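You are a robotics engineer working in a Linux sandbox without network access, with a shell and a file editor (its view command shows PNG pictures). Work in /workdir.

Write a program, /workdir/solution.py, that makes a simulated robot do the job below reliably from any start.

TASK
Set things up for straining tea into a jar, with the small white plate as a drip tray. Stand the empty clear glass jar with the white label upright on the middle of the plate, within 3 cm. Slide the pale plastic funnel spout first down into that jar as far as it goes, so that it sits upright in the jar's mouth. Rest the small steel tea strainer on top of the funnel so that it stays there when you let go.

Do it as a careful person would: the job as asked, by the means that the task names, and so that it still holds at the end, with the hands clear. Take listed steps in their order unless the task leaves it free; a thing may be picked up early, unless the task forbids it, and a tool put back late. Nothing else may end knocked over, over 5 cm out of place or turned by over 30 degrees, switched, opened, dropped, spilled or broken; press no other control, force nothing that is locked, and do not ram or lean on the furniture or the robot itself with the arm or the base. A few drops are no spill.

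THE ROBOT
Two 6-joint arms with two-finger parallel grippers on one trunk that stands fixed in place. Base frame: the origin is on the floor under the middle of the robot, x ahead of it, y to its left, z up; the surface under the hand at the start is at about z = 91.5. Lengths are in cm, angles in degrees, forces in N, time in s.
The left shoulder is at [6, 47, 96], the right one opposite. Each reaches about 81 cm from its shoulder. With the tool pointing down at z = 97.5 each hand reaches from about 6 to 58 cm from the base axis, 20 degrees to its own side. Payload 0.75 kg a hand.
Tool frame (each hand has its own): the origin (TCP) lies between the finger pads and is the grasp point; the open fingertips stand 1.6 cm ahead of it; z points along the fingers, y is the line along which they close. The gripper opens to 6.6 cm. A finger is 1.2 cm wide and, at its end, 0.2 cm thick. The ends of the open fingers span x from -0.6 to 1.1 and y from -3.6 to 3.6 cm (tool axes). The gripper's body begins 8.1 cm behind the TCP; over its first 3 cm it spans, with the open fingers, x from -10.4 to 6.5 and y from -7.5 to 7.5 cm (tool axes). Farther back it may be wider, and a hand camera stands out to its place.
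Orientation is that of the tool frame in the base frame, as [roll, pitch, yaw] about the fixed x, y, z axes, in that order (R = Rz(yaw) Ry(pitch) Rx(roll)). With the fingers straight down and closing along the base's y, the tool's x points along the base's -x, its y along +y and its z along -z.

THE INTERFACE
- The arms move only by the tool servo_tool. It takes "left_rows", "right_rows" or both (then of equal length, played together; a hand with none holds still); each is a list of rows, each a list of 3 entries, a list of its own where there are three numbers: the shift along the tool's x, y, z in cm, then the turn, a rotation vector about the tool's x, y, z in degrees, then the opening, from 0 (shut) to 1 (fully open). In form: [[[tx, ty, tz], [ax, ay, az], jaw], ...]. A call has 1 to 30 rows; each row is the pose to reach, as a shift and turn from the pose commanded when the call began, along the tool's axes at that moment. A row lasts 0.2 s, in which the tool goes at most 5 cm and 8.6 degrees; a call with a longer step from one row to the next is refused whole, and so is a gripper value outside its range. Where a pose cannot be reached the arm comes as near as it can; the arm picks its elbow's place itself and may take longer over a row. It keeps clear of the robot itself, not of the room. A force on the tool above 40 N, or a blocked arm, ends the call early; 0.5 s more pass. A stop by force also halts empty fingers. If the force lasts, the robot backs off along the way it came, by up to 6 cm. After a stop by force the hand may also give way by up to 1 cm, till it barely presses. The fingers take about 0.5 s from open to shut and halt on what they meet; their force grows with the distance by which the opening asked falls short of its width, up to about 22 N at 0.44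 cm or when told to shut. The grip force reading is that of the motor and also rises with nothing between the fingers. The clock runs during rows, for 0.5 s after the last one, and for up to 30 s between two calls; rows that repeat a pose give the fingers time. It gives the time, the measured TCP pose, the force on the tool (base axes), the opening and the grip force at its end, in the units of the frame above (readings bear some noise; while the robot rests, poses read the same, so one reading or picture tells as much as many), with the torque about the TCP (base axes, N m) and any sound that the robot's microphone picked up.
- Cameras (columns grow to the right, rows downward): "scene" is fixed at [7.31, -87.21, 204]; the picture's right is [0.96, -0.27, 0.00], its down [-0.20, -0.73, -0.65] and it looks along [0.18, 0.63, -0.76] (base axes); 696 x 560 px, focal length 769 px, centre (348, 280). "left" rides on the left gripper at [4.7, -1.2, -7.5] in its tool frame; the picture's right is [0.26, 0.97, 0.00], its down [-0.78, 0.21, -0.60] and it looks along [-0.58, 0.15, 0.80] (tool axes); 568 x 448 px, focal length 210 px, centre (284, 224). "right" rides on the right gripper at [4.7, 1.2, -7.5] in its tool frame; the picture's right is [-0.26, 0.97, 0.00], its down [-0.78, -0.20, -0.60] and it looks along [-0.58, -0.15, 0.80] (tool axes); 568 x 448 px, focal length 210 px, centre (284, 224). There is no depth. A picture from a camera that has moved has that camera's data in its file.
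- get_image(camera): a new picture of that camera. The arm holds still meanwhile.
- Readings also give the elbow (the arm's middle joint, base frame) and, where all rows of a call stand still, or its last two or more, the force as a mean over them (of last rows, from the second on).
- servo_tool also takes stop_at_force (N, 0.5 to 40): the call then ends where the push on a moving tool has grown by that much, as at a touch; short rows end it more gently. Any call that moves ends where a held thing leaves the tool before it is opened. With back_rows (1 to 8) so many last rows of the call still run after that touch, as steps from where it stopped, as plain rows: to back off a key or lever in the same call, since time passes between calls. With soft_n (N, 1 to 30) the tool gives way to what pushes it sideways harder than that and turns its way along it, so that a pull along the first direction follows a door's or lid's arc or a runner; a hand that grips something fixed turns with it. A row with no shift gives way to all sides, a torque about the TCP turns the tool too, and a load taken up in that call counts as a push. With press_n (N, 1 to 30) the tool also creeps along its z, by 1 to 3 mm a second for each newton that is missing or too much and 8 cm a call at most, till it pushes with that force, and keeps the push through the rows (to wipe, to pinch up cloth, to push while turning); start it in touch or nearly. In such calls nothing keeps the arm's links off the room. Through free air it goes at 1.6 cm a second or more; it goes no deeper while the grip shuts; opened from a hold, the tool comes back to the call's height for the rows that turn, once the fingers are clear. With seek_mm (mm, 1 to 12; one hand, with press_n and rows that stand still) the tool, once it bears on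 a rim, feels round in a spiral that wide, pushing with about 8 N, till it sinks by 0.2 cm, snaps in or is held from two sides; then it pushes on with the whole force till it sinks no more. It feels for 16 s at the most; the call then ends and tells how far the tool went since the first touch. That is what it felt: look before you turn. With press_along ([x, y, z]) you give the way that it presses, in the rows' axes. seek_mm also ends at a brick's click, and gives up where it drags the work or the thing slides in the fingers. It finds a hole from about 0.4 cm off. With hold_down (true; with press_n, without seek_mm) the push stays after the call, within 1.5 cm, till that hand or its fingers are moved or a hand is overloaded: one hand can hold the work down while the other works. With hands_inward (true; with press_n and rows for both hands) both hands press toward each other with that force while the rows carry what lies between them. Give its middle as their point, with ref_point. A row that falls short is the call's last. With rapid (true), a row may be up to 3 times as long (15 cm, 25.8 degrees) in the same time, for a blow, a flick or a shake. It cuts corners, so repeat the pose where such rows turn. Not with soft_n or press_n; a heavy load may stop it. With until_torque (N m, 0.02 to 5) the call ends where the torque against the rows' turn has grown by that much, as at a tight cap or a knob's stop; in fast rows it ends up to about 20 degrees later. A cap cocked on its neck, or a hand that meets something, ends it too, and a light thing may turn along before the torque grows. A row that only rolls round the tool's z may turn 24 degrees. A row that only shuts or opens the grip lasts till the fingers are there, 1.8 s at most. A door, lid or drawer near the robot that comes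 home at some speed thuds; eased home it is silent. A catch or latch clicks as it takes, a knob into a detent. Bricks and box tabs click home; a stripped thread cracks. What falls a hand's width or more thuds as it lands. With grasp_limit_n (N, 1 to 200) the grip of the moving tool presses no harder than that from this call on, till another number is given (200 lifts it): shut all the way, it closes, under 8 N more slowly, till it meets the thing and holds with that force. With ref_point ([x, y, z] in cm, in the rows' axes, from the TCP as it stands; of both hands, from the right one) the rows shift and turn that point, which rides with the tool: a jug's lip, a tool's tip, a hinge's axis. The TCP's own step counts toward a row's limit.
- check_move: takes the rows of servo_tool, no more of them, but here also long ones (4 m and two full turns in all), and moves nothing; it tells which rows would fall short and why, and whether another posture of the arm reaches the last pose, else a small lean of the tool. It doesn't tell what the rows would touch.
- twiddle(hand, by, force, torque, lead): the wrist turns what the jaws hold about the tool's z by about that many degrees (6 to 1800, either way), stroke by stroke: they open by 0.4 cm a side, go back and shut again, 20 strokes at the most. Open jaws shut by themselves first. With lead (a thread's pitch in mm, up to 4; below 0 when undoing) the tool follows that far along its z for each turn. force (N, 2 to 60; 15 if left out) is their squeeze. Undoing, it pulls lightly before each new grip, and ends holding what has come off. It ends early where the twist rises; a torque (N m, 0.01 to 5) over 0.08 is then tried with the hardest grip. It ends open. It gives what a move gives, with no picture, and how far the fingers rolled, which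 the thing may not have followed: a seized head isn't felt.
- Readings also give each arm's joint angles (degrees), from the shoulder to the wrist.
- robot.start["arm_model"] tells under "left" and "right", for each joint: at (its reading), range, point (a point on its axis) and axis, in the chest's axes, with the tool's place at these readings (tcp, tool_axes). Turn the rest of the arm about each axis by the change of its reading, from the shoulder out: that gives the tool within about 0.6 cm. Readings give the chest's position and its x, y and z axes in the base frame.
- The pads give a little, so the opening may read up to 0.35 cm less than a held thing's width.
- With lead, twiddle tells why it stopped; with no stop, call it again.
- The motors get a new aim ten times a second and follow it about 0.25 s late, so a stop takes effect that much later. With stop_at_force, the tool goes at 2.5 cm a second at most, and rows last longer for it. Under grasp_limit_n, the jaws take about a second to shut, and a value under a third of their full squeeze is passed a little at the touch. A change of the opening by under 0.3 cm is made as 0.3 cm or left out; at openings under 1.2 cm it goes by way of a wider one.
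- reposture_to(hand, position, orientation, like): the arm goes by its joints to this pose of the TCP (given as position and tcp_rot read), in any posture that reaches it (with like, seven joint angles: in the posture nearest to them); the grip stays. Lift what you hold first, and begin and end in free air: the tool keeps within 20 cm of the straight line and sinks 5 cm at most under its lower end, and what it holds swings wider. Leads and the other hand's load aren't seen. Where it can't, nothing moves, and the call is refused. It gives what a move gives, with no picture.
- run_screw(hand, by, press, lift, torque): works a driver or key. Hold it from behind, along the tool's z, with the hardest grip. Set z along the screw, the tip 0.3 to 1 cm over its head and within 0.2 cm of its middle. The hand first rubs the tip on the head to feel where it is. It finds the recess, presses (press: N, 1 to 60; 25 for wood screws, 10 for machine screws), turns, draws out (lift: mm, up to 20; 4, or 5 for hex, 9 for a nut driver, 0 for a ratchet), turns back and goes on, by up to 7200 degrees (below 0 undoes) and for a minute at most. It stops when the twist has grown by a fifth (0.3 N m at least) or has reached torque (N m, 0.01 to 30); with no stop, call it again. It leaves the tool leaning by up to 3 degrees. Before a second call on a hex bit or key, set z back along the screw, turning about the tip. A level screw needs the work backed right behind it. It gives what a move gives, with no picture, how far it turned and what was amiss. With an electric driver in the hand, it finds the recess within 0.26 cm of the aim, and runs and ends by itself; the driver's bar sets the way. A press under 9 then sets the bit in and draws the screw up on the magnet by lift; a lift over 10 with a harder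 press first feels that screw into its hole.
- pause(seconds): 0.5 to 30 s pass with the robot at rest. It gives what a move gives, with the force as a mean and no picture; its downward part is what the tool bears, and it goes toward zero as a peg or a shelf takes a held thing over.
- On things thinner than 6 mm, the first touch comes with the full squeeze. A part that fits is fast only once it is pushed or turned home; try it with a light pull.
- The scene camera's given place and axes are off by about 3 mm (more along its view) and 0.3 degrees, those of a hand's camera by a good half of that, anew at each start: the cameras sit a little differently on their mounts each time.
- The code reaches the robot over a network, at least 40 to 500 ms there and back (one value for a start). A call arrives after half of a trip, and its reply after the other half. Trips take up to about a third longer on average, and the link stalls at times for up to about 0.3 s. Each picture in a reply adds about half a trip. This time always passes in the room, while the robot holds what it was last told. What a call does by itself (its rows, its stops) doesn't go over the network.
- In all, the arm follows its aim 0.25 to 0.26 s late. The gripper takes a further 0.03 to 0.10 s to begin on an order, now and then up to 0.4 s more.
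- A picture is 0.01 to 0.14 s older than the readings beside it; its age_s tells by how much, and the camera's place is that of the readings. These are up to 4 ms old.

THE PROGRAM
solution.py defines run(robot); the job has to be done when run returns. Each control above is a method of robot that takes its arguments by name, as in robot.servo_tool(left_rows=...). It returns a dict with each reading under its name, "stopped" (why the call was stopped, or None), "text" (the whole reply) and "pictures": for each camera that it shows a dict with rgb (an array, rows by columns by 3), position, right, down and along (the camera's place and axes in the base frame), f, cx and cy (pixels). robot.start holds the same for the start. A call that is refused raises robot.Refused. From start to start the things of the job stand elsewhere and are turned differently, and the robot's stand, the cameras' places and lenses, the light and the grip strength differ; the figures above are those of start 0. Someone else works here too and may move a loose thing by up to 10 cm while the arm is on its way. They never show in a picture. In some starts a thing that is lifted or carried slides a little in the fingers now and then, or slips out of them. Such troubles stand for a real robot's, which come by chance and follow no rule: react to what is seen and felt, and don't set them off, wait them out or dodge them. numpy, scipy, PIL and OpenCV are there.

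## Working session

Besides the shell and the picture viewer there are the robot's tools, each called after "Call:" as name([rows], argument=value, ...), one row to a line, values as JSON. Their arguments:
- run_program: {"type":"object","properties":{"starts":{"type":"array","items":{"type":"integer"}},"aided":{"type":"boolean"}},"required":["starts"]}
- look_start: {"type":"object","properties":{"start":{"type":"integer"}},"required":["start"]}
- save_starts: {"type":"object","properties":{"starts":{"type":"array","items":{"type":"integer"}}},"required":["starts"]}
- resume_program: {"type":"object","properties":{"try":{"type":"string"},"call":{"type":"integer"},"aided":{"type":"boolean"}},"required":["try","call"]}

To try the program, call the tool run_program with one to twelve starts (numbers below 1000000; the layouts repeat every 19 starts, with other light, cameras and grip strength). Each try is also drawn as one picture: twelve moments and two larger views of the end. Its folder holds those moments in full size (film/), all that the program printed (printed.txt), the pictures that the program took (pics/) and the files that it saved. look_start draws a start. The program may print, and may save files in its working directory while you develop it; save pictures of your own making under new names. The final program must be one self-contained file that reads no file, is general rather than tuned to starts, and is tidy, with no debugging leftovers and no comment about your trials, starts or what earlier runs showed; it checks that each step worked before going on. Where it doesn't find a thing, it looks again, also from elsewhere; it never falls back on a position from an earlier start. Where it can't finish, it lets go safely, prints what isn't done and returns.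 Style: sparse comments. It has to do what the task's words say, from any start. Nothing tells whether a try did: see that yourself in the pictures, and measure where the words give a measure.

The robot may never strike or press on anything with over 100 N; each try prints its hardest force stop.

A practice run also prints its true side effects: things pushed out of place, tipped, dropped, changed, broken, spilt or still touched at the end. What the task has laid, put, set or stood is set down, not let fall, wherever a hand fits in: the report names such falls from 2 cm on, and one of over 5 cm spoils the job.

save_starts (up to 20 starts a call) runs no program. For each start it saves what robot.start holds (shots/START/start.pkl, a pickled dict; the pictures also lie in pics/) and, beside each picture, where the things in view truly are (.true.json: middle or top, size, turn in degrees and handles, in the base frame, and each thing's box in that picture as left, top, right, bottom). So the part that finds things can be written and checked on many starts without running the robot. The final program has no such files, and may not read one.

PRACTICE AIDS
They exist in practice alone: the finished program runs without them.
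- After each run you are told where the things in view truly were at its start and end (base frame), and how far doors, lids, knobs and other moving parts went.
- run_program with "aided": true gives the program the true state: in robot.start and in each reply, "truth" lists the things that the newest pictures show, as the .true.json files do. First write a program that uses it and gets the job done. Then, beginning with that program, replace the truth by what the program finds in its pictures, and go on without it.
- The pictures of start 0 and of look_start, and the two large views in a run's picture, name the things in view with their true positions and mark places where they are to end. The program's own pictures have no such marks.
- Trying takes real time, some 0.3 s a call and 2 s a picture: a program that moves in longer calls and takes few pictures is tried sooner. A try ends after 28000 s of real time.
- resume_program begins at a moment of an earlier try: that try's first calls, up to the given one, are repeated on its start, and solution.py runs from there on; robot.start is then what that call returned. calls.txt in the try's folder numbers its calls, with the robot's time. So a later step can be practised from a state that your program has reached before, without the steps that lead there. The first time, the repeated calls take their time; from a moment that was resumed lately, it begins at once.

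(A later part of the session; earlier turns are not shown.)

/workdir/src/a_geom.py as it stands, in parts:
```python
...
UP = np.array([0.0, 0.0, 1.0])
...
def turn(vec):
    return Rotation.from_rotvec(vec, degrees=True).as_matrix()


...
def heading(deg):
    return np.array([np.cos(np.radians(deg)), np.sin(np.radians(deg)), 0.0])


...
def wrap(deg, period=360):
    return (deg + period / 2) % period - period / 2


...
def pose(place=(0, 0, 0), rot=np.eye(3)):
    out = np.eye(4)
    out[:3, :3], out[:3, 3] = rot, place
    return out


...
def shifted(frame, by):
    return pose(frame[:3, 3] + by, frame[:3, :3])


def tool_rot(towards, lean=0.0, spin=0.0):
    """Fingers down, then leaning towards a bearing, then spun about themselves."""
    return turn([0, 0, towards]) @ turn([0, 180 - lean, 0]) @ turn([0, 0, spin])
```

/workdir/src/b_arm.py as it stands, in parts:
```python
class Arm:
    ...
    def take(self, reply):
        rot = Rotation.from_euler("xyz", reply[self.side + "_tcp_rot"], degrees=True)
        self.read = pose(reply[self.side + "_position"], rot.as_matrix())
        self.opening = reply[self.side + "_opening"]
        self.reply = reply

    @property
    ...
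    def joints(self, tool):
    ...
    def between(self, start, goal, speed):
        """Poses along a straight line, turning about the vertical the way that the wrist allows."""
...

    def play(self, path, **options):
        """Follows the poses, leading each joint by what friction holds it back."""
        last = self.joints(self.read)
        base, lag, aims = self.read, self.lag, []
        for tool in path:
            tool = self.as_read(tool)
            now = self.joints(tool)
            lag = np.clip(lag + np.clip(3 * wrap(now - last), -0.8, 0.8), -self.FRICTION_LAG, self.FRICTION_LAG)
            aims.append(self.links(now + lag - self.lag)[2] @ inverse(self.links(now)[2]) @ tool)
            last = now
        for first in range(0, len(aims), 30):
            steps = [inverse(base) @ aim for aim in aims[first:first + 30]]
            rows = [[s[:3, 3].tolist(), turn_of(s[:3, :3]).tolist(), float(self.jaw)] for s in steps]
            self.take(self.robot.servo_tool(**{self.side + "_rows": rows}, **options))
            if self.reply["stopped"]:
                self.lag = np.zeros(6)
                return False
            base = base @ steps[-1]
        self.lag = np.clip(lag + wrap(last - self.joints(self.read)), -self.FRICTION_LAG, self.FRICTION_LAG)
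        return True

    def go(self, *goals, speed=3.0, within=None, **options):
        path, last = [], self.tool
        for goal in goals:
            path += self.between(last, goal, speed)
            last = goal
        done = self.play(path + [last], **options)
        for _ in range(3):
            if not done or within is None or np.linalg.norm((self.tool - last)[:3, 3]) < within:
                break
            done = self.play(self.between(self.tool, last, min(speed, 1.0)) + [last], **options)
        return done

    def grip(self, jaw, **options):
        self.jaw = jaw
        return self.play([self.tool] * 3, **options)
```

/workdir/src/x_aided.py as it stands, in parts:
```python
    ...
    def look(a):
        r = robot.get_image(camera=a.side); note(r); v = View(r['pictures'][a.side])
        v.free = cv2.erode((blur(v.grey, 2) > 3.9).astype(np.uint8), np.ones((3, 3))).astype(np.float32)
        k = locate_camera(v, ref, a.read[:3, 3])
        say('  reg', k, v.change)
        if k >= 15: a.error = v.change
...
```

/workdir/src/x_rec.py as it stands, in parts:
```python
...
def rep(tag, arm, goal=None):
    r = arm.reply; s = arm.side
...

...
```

```bash
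cd /workdir && cat src/c_view.py src/x_rec.py src/x_aided.py build.py dev.py
```

```text
COUNTER = 91.0


class View:
    """A picture with its camera's pose."""

    def __init__(self, picture):
        self.rgb = np.asarray(picture["rgb"])
        axes = np.array([picture["right"], picture["down"], picture["along"]]).T
        self.frame = pose(picture["position"], Rotation.from_matrix(axes).as_matrix())
        self.f, self.centre = picture["f"], np.array([picture["cx"], picture["cy"]]) - 0.5
        self.log = np.log(self.rgb.astype(np.float32) + 6)
        self.grey = self.log.mean(axis=2)
        self.free = np.ones(self.grey.shape, np.float32)

    def pixels(self, points, frame=None):
        frame = self.frame if frame is None else frame
        local = (points - frame[:3, 3]) @ frame[:3, :3]
        return local[..., :2] / np.maximum(local[..., 2:], 0.05) * self.f + self.centre

    def plan(self, image, corner, size, step, height=COUNTER):
        """The image as seen from straight above on a level plane: columns along x, rows along y."""
        rot, place = self.frame[:3, :3], self.frame[:3, 3]
        grid = np.array([[step, 0, corner[0]], [0, step, corner[1]], [0, 0, height]]) - np.outer(place, UP)
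        lens = np.array([[self.f, 0, self.centre[0]], [0, self.f, self.centre[1]], [0, 0, 1]])
        warp = lens @ rot.T @ grid
        out = cv2.warpPerspective(image, warp, size, flags=cv2.INTER_LINEAR | cv2.WARP_INVERSE_MAP)
        out[np.add.outer(np.arange(size[1]) * warp[2, 1], np.arange(size[0]) * warp[2, 0]) + warp[2, 2] < 1] = 0
        return out


def blur(image, sigma):
    return cv2.GaussianBlur(image, (0, 0), sigma)


MAP_CORNER, MAP_STEP, MAP_SIZE = np.array([10.0, -60.0]), 0.16, (440, 780)


def grain(view):
    """The fine pattern of the counter from above, and where it was seen."""
    fine = view.plan(view.grey, MAP_CORNER - MAP_STEP / 4, tuple(2 * n for n in MAP_SIZE), MAP_STEP / 2)
    flat = cv2.resize(fine, MAP_SIZE, interpolation=cv2.INTER_AREA)
    detail = blur(flat, 0.9) - blur(flat, 3.5)
    return detail / np.sqrt(blur(detail ** 2, 5) + 2e-5), view.plan(view.free, MAP_CORNER, MAP_SIZE, MAP_STEP) > 0.99


def match_grain(view, reference, reach, half=14, least=0.4):
    """Pairs of a pixel in the view and the point of the counter that it shows."""
    pattern, seen = grain(view)
    seen = cv2.erode(seen.astype(np.uint8), np.ones((2 * half + 1, 2 * half + 1), np.uint8))
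    edge, pairs = half + reach, []
    for row in range(edge, MAP_SIZE[1] - edge, 12):
        for col in range(edge, MAP_SIZE[0] - edge, 12):
            point = np.r_[MAP_CORNER + MAP_STEP * np.array([col, row]), COUNTER]
            ray = view.frame[:3, 3] - point
            if not seen[row, col] or ray @ ray / ray[2] > 110:
                continue
            fit = cv2.matchTemplate(reference[row - edge:row + edge + 1, col - edge:col + edge + 1],
                                    pattern[row - half:row + half + 1, col - half:col + half + 1], cv2.TM_CCOEFF_NORMED)
            _, top, _, (i, j) = cv2.minMaxLoc(fit)
            if top < least or min(i, j) == 0 or max(i, j) == 2 * reach:
                continue
            sides = np.array([[fit[j, i - 1], fit[j, i + 1]], [fit[j - 1, i], fit[j + 1, i]]])
            bow = 2 * top - sides.sum(axis=1)
            if bow.min() > 0.02:
                offset = np.array([i, j]) - reach + (sides[:, 1] - sides[:, 0]) / (2 * bow)
                pairs.append(np.r_[point, point + np.r_[offset * MAP_STEP, 0]])
    pairs = np.array(pairs).reshape(-1, 6)
    return view.pixels(pairs[:, :3]), pairs[:, 3:]


def nudged(frame, change, about):
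    """The frame turned about a point by change[:3] and shifted by change[3:]."""
    rot = turn(change[:3])
    return pose(about + rot @ (frame[:3, 3] - about) + change[3:], rot @ frame[:3, :3])


def locate_camera(view, reference, tcp):
    """Corrects the view's pose by the counter's pattern. Gives the number of matches that agree."""
    read, change, agree = view.frame, np.zeros(6), 0
    for reach, slack in ((34, 0.6), (8, 0.3), (4, 0.2)):
        pixels, points = match_grain(view, reference, reach)
        if len(points) < 6:
            break
        rays = np.c_[(pixels - view.centre) / view.f, np.ones(len(pixels))]

        def misses(change):
            frame = nudged(read, change, tcp)
            way = rays @ frame[:3, :3].T
            depth = (frame[2, 3] - COUNTER) / np.maximum(-way[:, 2:], 0.05)
            return (frame[:3, 3] + way * depth - points)[:, :2]

        now = misses(change)
        slope = np.stack([(misses(change + d) - now) / 0.01 for d in np.eye(6) * 0.01], axis=2)
        spread = np.array([3, 3, 3, 0.6, 0.6, 0.6])
        picks = np.random.default_rng(0).integers(len(points), size=(300, 3))
        rows = slope[picks].reshape(-1, 6, 6) / (slack / 3)
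        normal = rows.transpose(0, 2, 1) @ rows + np.diag(spread ** -2)
        steps = np.linalg.solve(normal, -rows.transpose(0, 2, 1) @ now[picks].reshape(-1, 6, 1) / (slack / 3))[..., 0]
        gaps = np.linalg.norm(now + np.einsum("nij,kj->kni", slope, steps), axis=2)
        best = np.argmax(np.clip(1 - (gaps / slack) ** 2, 0, 1).sum(axis=1) - 0.1 * (((change + steps) / spread) ** 2).sum(axis=1))
        good = gaps[best] < slack
        change = least_squares(lambda c: np.r_[misses(c)[good].ravel() / (slack / 2), c / spread], change + steps[best], loss="soft_l1").x
        view.frame, agree = nudged(read, change, tcp), int(good.sum())
    view.change = change
    return agree


import pickle
class Rec:
    def __init__(self, robot):
        self._r = robot; self.start = robot.start; self.Refused = robot.Refused; self.log = [('start', {}, robot.start)]
    def __getattr__(self, n):
        f = getattr(self._r, n)
        def g(**k):
            r = f(**k); self.log.append((n, k, r)); return r
        return g
    def save(self):
        out = []
        for n, k, r in self.log:
            r = dict(r); r['pictures'] = {c: {a: b for a, b in p.items() if a != 'rgb'} for c, p in r.get('pictures', {}).items()}
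            out.append((n, k, r))
        pickle.dump(out, open('log.pkl', 'wb'))
def truth(r, name):
    for t in r['truth']:
        if t['name'] == name and 'centre' in t: return t
def rep(tag, arm, goal=None):
    r = arm.reply; s = arm.side
    e = '' if goal is None else f"err {np.round(arm.tool[:3,3]-goal[:3,3],2)} {np.round(turn_of(arm.tool[:3,:3]@goal[:3,:3].T),1)} slack {arm.slack(goal):.1f}"
    say(tag, s, r['time'], r[s+'_position'], e, 'F', r[s+'_ft_force'], 'open', r[s+'_opening'], r[s+'_grip_force'], r['stopped'], [ (k,v) for k,v in r.items() if 'sound' in k or 'hear' in k])

_LOG = []
def say(*a):
    _LOG.append(' '.join(str(x) for x in a)); open('log.txt', 'w').write('\n'.join(_LOG) + '\n')
np.set_printoptions(precision=2, suppress=True, linewidth=200)
def run(robot):
    robot = Rec(robot)
    try:
        job(robot)
    finally:
        robot.save()
def job(robot):
    L, R = Arm(robot, 'left'), Arm(robot, 'right')
    TR = {}
    def note(r):
        for t in r['truth']:
            if 'centre' in t and t['name'] in ('glass jar', 'funnel', 'side plate', 'tea strainer', 'tumbler'):
                if TR.get(t['name']) != t: say('    ', t['name'], t['centre'], t['yaw'], t['tilt'], t['foot_top_z'], t.get('handles', ''))
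                TR[t['name']] = t
    def scene():
        r = robot.get_image(camera='scene'); note(r); return View(r['pictures']['scene'])
    def look(a):
        r = robot.get_image(camera=a.side); note(r); v = View(r['pictures'][a.side])
        v.free = cv2.erode((blur(v.grey, 2) > 3.9).astype(np.uint8), np.ones((3, 3))).astype(np.float32)
        k = locate_camera(v, ref, a.read[:3, 3])
        say('  reg', k, v.change)
        if k >= 15: a.error = v.change
    def go(a, *g, tag='', fine=False, **o):
        n = len(robot.log)
        a.go(*g, within=.25 if fine else None, **o); tag += str(len(robot.log) - n)
        rep(tag, a, g[-1])
    park = {a: pose([18, 60 * s, 108], tool_rot(50 * s)) for a, s in ((L, 1), (R, -1))}
    def watch(a):
        P = np.array(TR['side plate']['centre']); b = bearing(P - a.shoulder)
        return pose(np.r_[(P - 17 * heading(b))[:2], 113], tool_rot(b, 25))
    note(robot.start)
    go(R, park[R]); go(L, park[L])
    ref, _ = grain(scene())
    # jar
    for attempt in range(3):
        was = TR['glass jar']['centre']
        t = TR['glass jar']; J = pose(np.r_[t['centre'][:2], 91], turn([0, 0, t['yaw']]))
        P = np.r_[TR['side plate']['centre'][:2], 91.9]
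        best = None
        for k in range(4):
            for sg in (1, -1):
                for lean in (30, 35, 40, 45, 50):
                    G = pose(3.45 * heading(90 * k) + UP * 11.1, tool_rot(90 * k + 90 * sg, lean))
                    s1 = min(L.slack(J @ G), L.slack(shifted(J @ G, UP * 5)))
                    for yaw in range(-90, 91, 10):
                        E = pose(P, turn([0, 0, t['yaw'] + yaw]))
                        s2 = min(L.slack(E @ G), L.slack(shifted(E @ G, UP * 4)))
                        c = min(s1, s2, 2.5) - lean * 0.05 - abs(yaw) * 0.005 - 0.03 * (J @ G)[0, 3]
                        if best is None or c > best[0]: best = c, G, E, (k, sg, lean, yaw, s1, s2)
        _, G, E, info = best; say('jar plan', info)
        g = J @ G
        L.jaw = 1
        go(L, shifted(g, UP * 10 - 4 * g[:3, 2]), tag='over'); look(L)
        L.jaw = 0.55
        go(L, shifted(g, UP * 3.5), tag='pre', fine=True); look(L)
        if np.linalg.norm(np.array(was) - TR['glass jar']['centre']) < .5: break
        say('MOVED')
    go(L, g, tag='at', speed=1, fine=True); look(L)
    L.grip(0); rep('shut', L); look(L)
    G = inverse(J) @ L.tool
    go(L, shifted(L.tool, UP * 4.5), tag='lift', speed=1); look(L); scene()
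    go(L, shifted(E @ G, UP * 3), tag='carry', speed=2, fine=True); look(L); scene()
    E[:2, 3] = TR['side plate']['centre'][:2]
    go(L, shifted(E @ G, UP * 3), shifted(E @ G, -UP * .3), tag='down', speed=.6); look(L)
    L.grip(.5); rep('open', L); look(L)
    go(L, shifted(L.tool, UP * 5), tag='up', speed=1.5); look(L)
    L.jaw = 1
    go(L, watch(L), tag='away'); look(L); scene()
    # funnel
    for attempt in range(3):
        was = TR['funnel']['centre']
        F = pose(np.r_[TR['funnel']['centre'][:2], 105.8]); Jp = np.r_[TR['glass jar']['centre'][:2], 91.9 + 14.3]
        best = None
        b = bearing(F[:3, 3] - R.shoulder)
        for az in range(-90, 91, 15):
            for side in (-90, 90):
                for lean in (-40, -30, -20, -10, 0, 10, 20, 30, 40):
                    G = pose(-4.55 * heading(b + az) - UP * .45, tool_rot(b + az, 20, side) @ turn([0, lean, 0]))
                    s1 = min(R.slack(F @ G), R.slack(shifted(F @ G, UP * 9.5)))
                    for yaw in range(-60, 61, 10):
                        E = pose(Jp, turn([0, 0, yaw]))
                        s2 = min(R.slack(E @ G), R.slack(shifted(E @ G, UP * 12)))
                        c = min(s1, s2, 1.5) - abs(lean) * 0.05 - abs(yaw) * 0.005 - 0.01 * abs(az) - .1 * (F @ G)[0, 0]*-1
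                        if best is None or c > best[0]: best = c, G, E, (az, side, lean, yaw, s1, s2)
        _, G, E, info = best; say('funnel plan', info)
        g = F @ G
        R.jaw = 1
        go(R, shifted(g, UP * 3 - 7 * g[:3, 2]), tag='over'); look(R)
        R.jaw = .55
        go(R, shifted(g, -3.5 * g[:3, 2]), tag='pre', fine=True); look(R)
        if np.linalg.norm(np.array(was) - TR['funnel']['centre']) < .5: break
        say('MOVED')
    go(R, g, tag='at', speed=1, fine=True); look(R)
    R.grip(0); rep('shut', R); look(R); scene()
    G = inverse(F) @ R.tool
    go(R, shifted(R.tool, UP * 4), tag='lift', speed=1); look(R)
    go(R, shifted(R.tool, UP * 7.5), tag='lift', speed=1.5); look(R); scene()
    go(R, shifted(E @ G, UP * 12), tag='carry', speed=2, fine=True); look(R); look(L); scene()
    go(R, shifted(E @ G, UP * 3), tag='in', speed=1.5, fine=True); look(R); look(L); scene()
    d = np.r_[np.array(TR['glass jar']['centre'][:2]) - TR['funnel']['centre'][:2], 99.4 - TR['funnel']['centre'][2]]
    go(R, shifted(R.tool, d), tag='seat', speed=.5); look(R)
    R.grip(.35); rep('open', R); look(R)
    go(R, shifted(R.tool, -5 * R.tool[:3, 2]), tag='up', speed=1); look(R)
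    R.jaw = 1
    go(R, shifted(R.tool, -8 * heading(bearing(Jp - R.shoulder))), watch(R), tag='away'); look(R); scene()
    # strainer
    for attempt in range(3):
        was = TR['tea strainer']['centre']
        t = TR['tea strainer']; S = pose(np.r_[t['centre'][:2], 91], turn([0, 0, t['yaw']])) @ pose([4.7, 0, 3.8], turn([0, -15, 0]))
        Fp = np.r_[TR['funnel']['centre'][:2], TR['funnel']['foot_top_z'][1]]
        best = None
        for lean in (20, 30, 40, 50):
            G = pose([-7, 0, .5], tool_rot(0, lean - 15))
            s1 = min(L.slack(S @ G), L.slack(shifted(S @ G, UP * 16)))
            for yaw in range(-150, 30, 10):
                E = pose(Fp, turn([0, 0, yaw]))
                s2 = min(L.slack(E @ G), L.slack(shifted(E @ G, UP * 5)))
                c = min(s1, s2, 1.5) - lean * .05 - .003 * abs(wrap(yaw - t['yaw']))
                if best is None or c > best[0]: best = c, G, E, (lean, yaw, s1, s2)
        _, G, E, info = best; say('strainer plan', info)
        g = S @ G
        go(L, shifted(g, UP * 17), tag='over'); look(L)
        L.jaw = .6
        go(L, shifted(g, UP * 4), tag='pre', fine=True); look(L)
        if np.linalg.norm(np.array(was) - TR['tea strainer']['centre']) < .5: break
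        say('MOVED')
    go(L, g, tag='at', speed=1, fine=True); look(L)
    L.grip(0); rep('shut', L); look(L)
    G = inverse(S) @ L.tool
    go(L, shifted(L.tool, UP * 4), tag='lift', speed=1); look(L)
    go(L, shifted(L.tool, UP * 13), tag='lift', speed=2); look(L); scene()
    go(L, shifted(E @ G, UP * 5), tag='carry', speed=2, fine=True); look(L); look(R); scene()
    t = TR['tea strainer']; c = np.array(t['centre']) + 4.4 * heading(t['yaw'])
    d = np.r_[np.array(TR['funnel']['centre'][:2]) - c[:2], 0]; say('d', d)
    go(L, shifted(L.tool, d), shifted(L.tool, d - UP * 4.7), tag='down', speed=.6, fine=True); look(L); look(R); scene()
    L.grip(.5); rep('open', L); look(L)
    go(L, shifted(L.tool, UP * 3 - 3 * L.tool[:3, 2]), tag='up', speed=1); look(L)
    go(L, shifted(L.tool, -12 * heading(bearing(Jp - L.shoulder))), tag='away'); look(L); look(R); scene()
import sys
open('/workdir/solution.py','w').write(''.join(open(f'/workdir/src/{p}.py').read() for p in sys.argv[1:]))
import pickle, glob, os, json, numpy as np
from PIL import Image
np.set_printoptions(precision=2,suppress=True,linewidth=200)
def lib(*parts):
    g={}
    for p in parts: exec(compile(open(f'/workdir/src/{p}.py').read(),p,'exec'),g)
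    return g
def pics(run):
    """yield (call no, cam, picture dict, last readings, truth)"""
    log=pickle.load(open(run+'/log.pkl','rb'))
    fs=sorted(glob.glob(run+'/pics/*.png')); fs=[f for f in fs if not os.path.basename(f).startswith('000')]
    last=None;k=0;out=[]
    for n,a,r in log:
        if 'left_position' in r: last=r
        for c,p in r['pictures'].items():
            if n=='start': f=f'{run}/pics/000_{c}.png'
            else: f=fs[k];k+=1
            p=dict(p);p['rgb']=np.array(Image.open(f).convert('RGB'))
            out.append((os.path.basename(f)[:3],c,p,last,r.get('truth')))
    return out
import cv2
def views(run, g, which=1):
    P=pics(run); out=[]
    scs=[p for n,c,p,l,t in P if c=='scene']
    ref,seen=g['grain'](g['View'](scs[min(which,len(scs)-1)]))
    for n,c,p,l,t in P:
        v=g['View'](p); v.n=n; v.cam=c; v.truth=t; v.last=l; v.agree=999
        if c!='scene':
            v.free=(cv2.erode((g['blur'](v.grey,2)>3.9).astype(np.uint8),np.ones((3,3)))).astype(np.float32)
            v.agree=g['locate_camera'](v,ref,np.array(l[c+'_position']))
        out.append(v)
    return out
def tr(t,name):
    for x in t or []:
        if x['name']==name and 'centre' in x: return x
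def crop(v, curves, size=500, pad=1.15, label='', box=None, draw=True):
    px=[v.pixels(c) for c in curves]; a=np.vstack(px) if box is None else v.pixels(box)
    c=(a.min(0)+a.max(0))/2; h=max((a.max(0)-a.min(0)).max()/2*pad,10); s=size/(2*h)
    M=np.array([[s,0,size/2-c[0]*s],[0,s,size/2-c[1]*s]])
    im=cv2.warpAffine(v.rgb,M,(size,size),flags=cv2.INTER_CUBIC)
    if draw:
      for p in px:
        for q in (p-c)*s+size/2:
            if np.abs(q).max()<5000: cv2.circle(im,(int(q[0]*16),int(q[1]*16)),20,(255,0,0),-1,cv2.LINE_AA,4)
    cv2.putText(im,label,(3,14),0,0.45,(0,255,255),1)
    return im
def sheet(ims, cols, out='/workdir/pics/m.png'):
    h,w=ims[0].shape[:2]; W=np.zeros((h*((len(ims)+cols-1)//cols),w*cols,3),np.uint8)
    for j,im in enumerate(ims): W[h*(j//cols):h*(j//cols+1),w*(j%cols):w*(j%cols+1)]=im
    Image.fromarray(W).save(out)
```

View /workdir/start0/pics/000_scene.png

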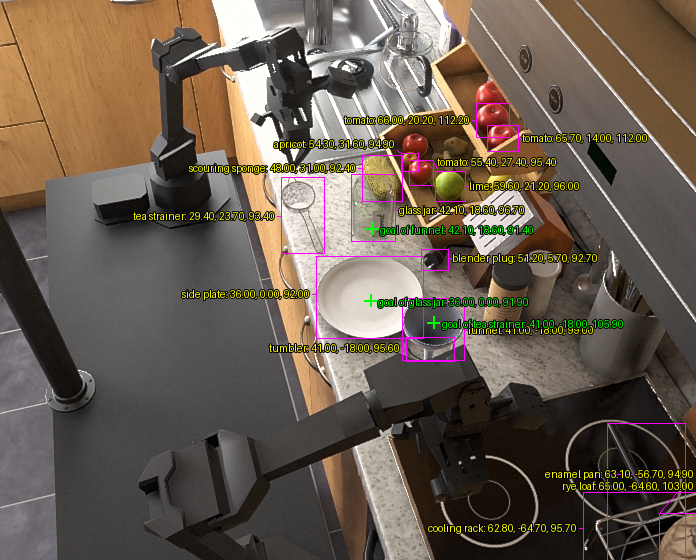

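```bash
cd /workdir && cat src/x_jt.py | head -80; ls runs/007_start0; cat shots/0/pics/000_scene.true.json | head -c 3500
```

```text
    def jar(r):
        a = [t for t in r['truth'] if t['name'] == 'glass jar']
        c = [t for t in a if 'centre' in t][0]; f = [t for t in a if 'top' in t]
        return c, (np.array(c['centre']) - f[0]['top']) / 5.3 if f else UP
    first = True
    for h, lean, roll, rr in ((-.5, 0, 13, 3.5), (-.5, 20, 13, 3.5), (0, 35, 13, 3.5), (-.5, 35, 13, 3.5), (-1, 35, 13, 3.6), (-1.6, 35, 13, 3.7), (-2.4, 35, 13, 3.8), (-.5, 50, 13, 3.5), (-1.2, 50, 13, 3.6), (.4, 35, 13, 3.5)):
        r = robot.get_image(camera='scene') if not first else robot.start
        t, up = jar(r)
        if t['tilt'] > 5: break
        J = pose(np.r_[t['centre'][:2], 91], turn([0, 0, t['yaw']]))
        b = bearing(J[:3, 3] - L.shoulder)
        tw = 90 * round((b - t['yaw']) / 90); k = tw - 90
        G = pose(rr * heading(k) + UP * (11.4 + h) - .9 * np.sin(np.radians(lean)) * heading(tw), turn(roll * heading(k - 90)) @ tool_rot(tw, lean))
        g = shifted(J @ G, np.array([0, .5, 0]))
        L.jaw = .55
        go(L, shifted(g, UP * 8 if first else UP * 5), tag='over'); look(L); first = False
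        go(L, shifted(g, UP * 3), g, tag='at', speed=1, fine=True)
        def st(tag):
            c, up = jar(L.reply); say('   *', tag, 'jar rel', apply(inverse(J), c['centre']) @ turn(UP * k) - [0, 0, 5.7], 'up(out,tan)', np.degrees(up @ J[:3, :3] @ turn(UP * k))[:2], c['tilt'], c['yaw'], 'open', L.opening)
        say('TEST', h, lean, roll, 'z out', (g[:3, 2] @ J[:3, :3] @ turn(UP * k)))
        L.grip(0); st('shut')
        t0 = L.tool
        L.go(shifted(t0, UP * 2), speed=1); st('lift')
        L.go(shifted(t0, UP * 2 + [0, -2, 0]), shifted(t0, UP * 2), speed=2); st('move')
        c, up = jar(L.reply); back = np.r_[np.array([41, 17.5]) - c['centre'][:2], 0]
        t0 = shifted(t0, back); L.go(shifted(t0, UP * 2), t0, speed=.6)
        L.grip(.55); st('open')
        L.go(shifted(t0, UP * 5), speed=1.5)
calls.txt
film
film.png
log.pkl
log.txt
pics
printed.txt
solution.py
{"time_s": 0.0, "things": [{"name": "glass jar", "centre": [42.1, 18.6, 96.7], "size": [8.4, 8.4, 11.4], "yaw": -9.0, "tilt": 0, "foot_top_z": [91.0, 102.4], "box": [351, 174, 395, 241]}, {"name": "side plate", "centre": [36.0, 0.0, 92.0], "size": [20.0, 19.7, 2.0], "yaw": -90.0, "tilt": 0, "foot_top_z": [91.0, 93.0], "box": [316, 256, 423, 338]}, {"name": "funnel", "centre": [41.0, -18.0, 99.0], "size": [9.6, 9.1, 13.6], "yaw": -90.0, "tilt": 0, "foot_top_z": [92.2, 105.8], "box": [402, 298, 464, 360]}, {"name": "glass jar", "top": [42.1, 18.6, 91.4], "size": [5.8, 5.8], "yaw": -9.0}, {"name": "tea strainer", "centre": [29.4, 23.7, 93.4], "size": [18.4, 6.5, 4.7], "yaw": 95.0, "tilt": 0, "foot_top_z": [91.0, 95.7], "handles": [[29.8, 19.7, 92.4]], "box": [281, 177, 324, 253]}, {"name": "blender plug", "centre": [51.2, 5.7, 92.7], "size": [3.6, 3.6, 7.1], "yaw": -58.0, "tilt": 102, "foot_top_z":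 [90.0, 95.4], "box": [421, 249, 448, 270]}, {"name": "tumbler", "centre": [41.0, -18.0, 95.6], "size": [8.0, 7.8, 9.2], "yaw": -90.0, "tilt": 0, "foot_top_z": [91.0, 100.2], "box": [406, 337, 454, 361]}, {"name": "scouring sponge", "centre": [48.0, 31.0, 92.4], "corners": [[50.5, 25.3, 92.0], [50.1, 37.0, 92.4], [45.9, 37.0, 92.4], [45.6, 25.3, 92.9]], "top_z": 93.9, "box": [362, 155, 402, 201]}, {"name": "tomato", "centre": [55.4, 27.4, 95.4], "size": [5.2, 5.0, 4.5], "yaw": 110.0, "tilt": 8, "foot_top_z": [92.6, 98.1], "box": [409, 160, 433, 185]}, {"name": "cooling rack", "centre": [62.8, -64.7, 95.7], "size": [23.0, 20.4, 8.5], "yaw": -90.0, "tilt": 0, "foot_top_z": [91.5, 100.0], "box": [583, 492, 696, 560]}, {"name": "tomato", "centre": [65.7, 14.0, 112.0], "size": [6.2, 6.0, 5.4], "yaw": 61.0, "tilt": 16, "foot_top_z": [108.3, 115.6], "box": [487, 125, 518, 151]}, {"name": "rye loaf", "centre": [65.0, -64.6, 103.0], "corners": [[72.2, -67.1, 101.4], [67.8, -57.1, 101.8], [57.7, -61.9, 102.6], [63.3, -72.1, 101.9]], "top_z": 107.6, "box": [659, 513, 696, 560]}, {"name": "tomato", "centre": [66.0, 20.2, 112.2], "size": [6.2, 6.0, 5.4], "yaw": 9.0, "tilt": 11, "foot_top_z": [108.8, 115.7], "box": [476, 103, 509, 137]}, {"name": "apricot", "centre": [54.3, 31.6, 94.9], "size": [3.6, 3.6, 3.6], "yaw": -90.0, "tilt": 7, "foot_top_z": [92.8, 97.0], "box": [401, 153, 418, 171]}, {"name": "lime", "centre": [59.6, 21.2, 96.0], "size": [6.0, 6.0, 6.1], "yaw": -89.0, "tilt": 88, "foot_top_z": [92.1, 99.9], "box": [435, 171, 465, 201]}, {"name": "enamel pan", "centre": [63.1, -56.7, 94.9], "size": [35.5, 19.4, 6.9], "yaw": 88.0, "tilt": 0, "foot_top_z": [91.5, 98.4], "handles": [[63.5, -44.5, 97.5]], "box": [607, 423, 685, 560]}]}
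```

```bash
cd /workdir && python3 - <<'E'
s=open('src/b_arm.py').read()
s=s.replace('''        self.opening = reply[self.side + "_opening"]
        self.reply = reply
''','''        self.base, self.opening = self.read, reply[self.side + "_opening"]
        self.reply = reply
''')
s=s.replace('''    def play(self, path, **options):
        """Follows the poses, leading each joint by what friction holds it back."""
        last = self.joints(self.read)
        base, lag, aims = self.read, self.lag, []
''','''    def play(self, path, touching=False, **options):
        """Follows the poses, leading each joint by what friction holds it back."""
        last = self.joints(self.base)
        base, lag, aims = self.base, self.lag, []
''')
s=s.replace('''        self.lag = np.clip(lag + wrap(last - self.joints(self.read)), -self.FRICTION_LAG, self.FRICTION_LAG)
        return True
''','''        if touching:
            self.base = tool
        self.lag = np.clip(lag + wrap(last - self.joints(self.base)), -self.FRICTION_LAG, self.FRICTION_LAG)
        return True
''')
s=s.replace('''        done = self.play(path + [last], **options)
        for _ in range(3):
            if not done or within is None or np.linalg.norm((self.tool - last)[:3, 3]) < within:
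                break
            done = self.play(self.between(self.tool, last, min(speed, 1.0)) + [last], **options)
        return done
''','''        done, before = self.play(path + [last], **options), np.inf
        while done and within and within < (miss := np.linalg.norm((self.tool - last)[:3, 3])) < 0.8 * before:
            done, before = self.play(self.between(self.tool, last, min(speed, 1.0)) + [last], **options), miss
        return done
''')
open('src/b_arm.py','w').write(s)
s=open('src/x_aided.py').read()
s=s.replace('''for lean in (30, 35, 40, 45, 50):
                    G = pose(3.45 * heading(90 * k) + UP * 11.1, tool_rot(90 * k + 90 * sg, lean))''','''for lean in (10, 20, 25, 30, 35, 40):
                    tw = 90 * k + 90 * sg
                    G = pose(3.5 * heading(90 * k) + UP * 11.15 - .9 * np.sin(np.radians(lean)) * heading(tw), turn(15 * heading(90 * k - 90)) @ tool_rot(tw, lean))''')
s=s.replace("L.jaw = 0.55","L.jaw = 0.42").replace("L.grip(.5); rep('open', L); look(L)\n    go(L, shifted(L.tool, UP * 5)","L.grip(.35); rep('open', L); look(L)\n    go(L, shifted(L.tool, UP * 5)")
s=s.replace("shifted(E @ G, -UP * .3), tag='down', speed=.6)","shifted(E @ G, -UP * .3), tag='down', speed=.6, touching=True)")
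s=s.replace("tag='seat', speed=.5)","tag='seat', speed=.5, touching=True)")
open('src/x_aided.py','w').write(s)
E
python3 build.py a_geom b_arm c_view x_rec x_aided; python3 -c "import solution"
```

```text
(no output)
```

Call:
run_program(starts=[0,2], aided=true)

```text
start 0: the program ran to its end; ended at 124 s after 97 calls; force stops 0; side effects: none; picture: runs/008_start0/film.png
truly, at the start (base frame, cm): glass jar middle [42.1, 18.6, 96.7], turned -9.0 degrees; side plate middle [36.0, 0.0, 92.0], turned -90.0 degrees; funnel middle [41.0, -18.0, 99.0], turned -90.0 degrees; glass jar top [42.1, 18.6, 91.4], turned -9.0 degrees; tea strainer middle [29.4, 23.7, 93.4], turned 95.0 degrees; blender plug middle [51.2, 5.7, 92.7], turned -58.0 degrees; tumbler middle [41.0, -18.0, 95.6], turned -90.0 degrees; scouring sponge middle [48.0, 31.0, 92.4]; tomato middle [55.4, 27.4, 95.4], turned 110.0 degrees; cooling rack middle [62.8, -64.7, 95.7], turned -90.0 degrees; tomato middle [65.7, 14.0, 112.0], turned 61.0 degrees; rye loaf middle [65.0, -64.6, 103.0]; tomato middle [66.0, 20.2, 112.2], turned 9.0 degrees; apricot middle [54.3, 31.6, 94.9], turned -90.0 degrees; lime middle [59.6, 21.2, 96.0], turned -89.0 degrees; enamel pan middle [63.1, -56.7, 94.9], turned 88.0 degrees
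truly, at the end (base frame, cm): glass jar middle [35.6, -0.2, 97.3], turned 18.0 degrees; side plate middle [36.0, 0.0, 92.0], turned -90.0 degrees; funnel middle [35.8, -0.3, 99.6], turned -90.0 degrees; glass jar top [35.6, -0.2, 92.0], turned 18.0 degrees; tea strainer middle [31.3, 1.5, 106.3], turned -21.0 degrees; tumbler middle [41.0, -18.0, 95.6], turned -90.0 degrees; salt lid middle [57.8, -11.2, 104.8], turned -142.0 degrees; salt canister middle [57.8, -11.2, 98.1], turned -142.0 degrees; blender plug middle [51.2, 5.7, 92.7], turned -58.0 degrees; scouring sponge middle [48.0, 31.0, 92.4]; tomato middle [55.4, 27.4, 95.4], turned 110.0 degrees; apricot middle [54.3, 31.6, 94.9], turned -90.0 degrees; icing sugar tub middle [64.5, -9.7, 97.4], turned -120.0 degrees; lime middle [59.6, 21.2, 96.0], turned -89.0 degrees; utensil drawer middle [46.1, -4.5, 77.5], slid to 0.0 (shut 0.0, open 37.0); tomato middle [65.7, 14.0, 112.0], turned 61.0 degrees
truly, parts that move: cutlery drawer slides from 0 (shut) to 370 (open) mm: 0 at the start, 0 to 0 on the way, 0 at the end; utensil drawer slides from 0 (shut) to 370 (open) mm: 0 at the start, 0 to 0 on the way, 0 at the end

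start 2: the program crashed; ended at 77 s after 60 calls; force stops 0; side effects: glass jar tipped; funnel is still touched; picture: runs/008_start2/film.png
truly, at the start (base frame, cm): glass jar middle [43.1, 17.3, 96.7], turned 12.0 degrees; side plate middle [36.0, 0.0, 92.0], turned -90.0 degrees; funnel middle [41.0, -18.0, 99.0], turned -90.0 degrees; glass jar top [43.1, 17.3, 91.4], turned 12.0 degrees; tea strainer middle [29.7, 27.5, 93.4], turned -92.0 degrees; scouring sponge middle [48.0, 31.0, 92.4]; tomato middle [55.4, 27.4, 95.4], turned 110.0 degrees; apricot middle [54.3, 31.6, 94.9], turned -90.0 degrees; blender plug middle [51.2, 5.7, 92.7], turned -58.0 degrees; tomato middle [66.0, 20.2, 112.2], turned 9.0 degrees; tomato middle [65.7, 14.0, 112.0], turned 61.0 degrees; lime middle [59.6, 21.2, 96.0], turned -89.0 degrees; tumbler middle [41.0, -18.0, 95.6], turned -90.0 degrees; tomato middle [57.0, 35.8, 95.5], turned 160.0 degrees; tomato middle [68.5, 26.7, 112.1], turned -40.0 degrees; cooling rack middle [62.8, -64.7, 95.7], turned -90.0 degrees
truly, at the end (base frame, cm): glass jar middle [40.1, 19.4, 95.2], turned 162.0 degrees; side plate middle [36.0, 0.0, 92.0], turned -90.0 degrees; funnel middle [39.4, 10.3, 108.2], turned -94.0 degrees; glass jar top [39.1, 14.2, 95.1], turned 162.0 degrees; tea strainer middle [29.7, 27.5, 93.4], turned -92.0 degrees; blender plug middle [51.2, 5.7, 92.7], turned -58.0 degrees; tomato middle [65.7, 14.0, 112.0], turned 61.0 degrees; salt lid middle [57.8, -11.2, 104.8], turned -142.0 degrees; lime middle [59.6, 21.2, 96.0], turned -89.0 degrees; scouring sponge middle [48.0, 31.0, 92.4]; tomato middle [55.4, 27.4, 95.4], turned 110.0 degrees; tomato middle [66.0, 20.2, 112.2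], turned 9.0 degrees; courgette middle [63.1, 13.2, 95.0], turned -90.0 degrees; apricot middle [54.3, 31.6, 94.9], turned -90.0 degrees; tumbler middle [41.0, -18.0, 95.6], turned -90.0 degrees; salt canister middle [57.8, -11.2, 98.1], turned -142.0 degrees
truly, parts that move: cutlery drawer slides from 0 (shut) to 370 (open) mm: 0 at the start, 0 to 0 on the way, 0 at the end; utensil drawer slides from 0 (shut) to 370 (open) mm: 0 at the start, 0 to 0 on the way, 0 at the end
Traceback (most recent call last):
  File "solution.py", line 314, in run
    job(robot)
    ~~~^^^^^^^
  File "solution.py", line 413, in job
    R.grip(.35); rep('open', R); look(R)
    ~~~~~~^^^^^
  File "solution.py", line 173, in grip
    return self.play([self.tool] * 3, **options)
           ~~~~~~~~~^^^^^^^^^^^^^^^^^^^^^^^^^^^^
  File "solution.py", line 151, in play
    self.take(self.robot.servo_tool(**{self.side + "_rows": rows}, **options))
              ~~~~~~~~~~~~~~~~~~~~~^^^^^^^^^^^^^^^^^^^^^^^^^^^^^^^^^^^^^^^^^^
  File "solution.py", line 291, in g
    r = f(**k); self.log.append((n, k, r)); return r
Refused: row 1 steps farther than a row can; nothing moved
```

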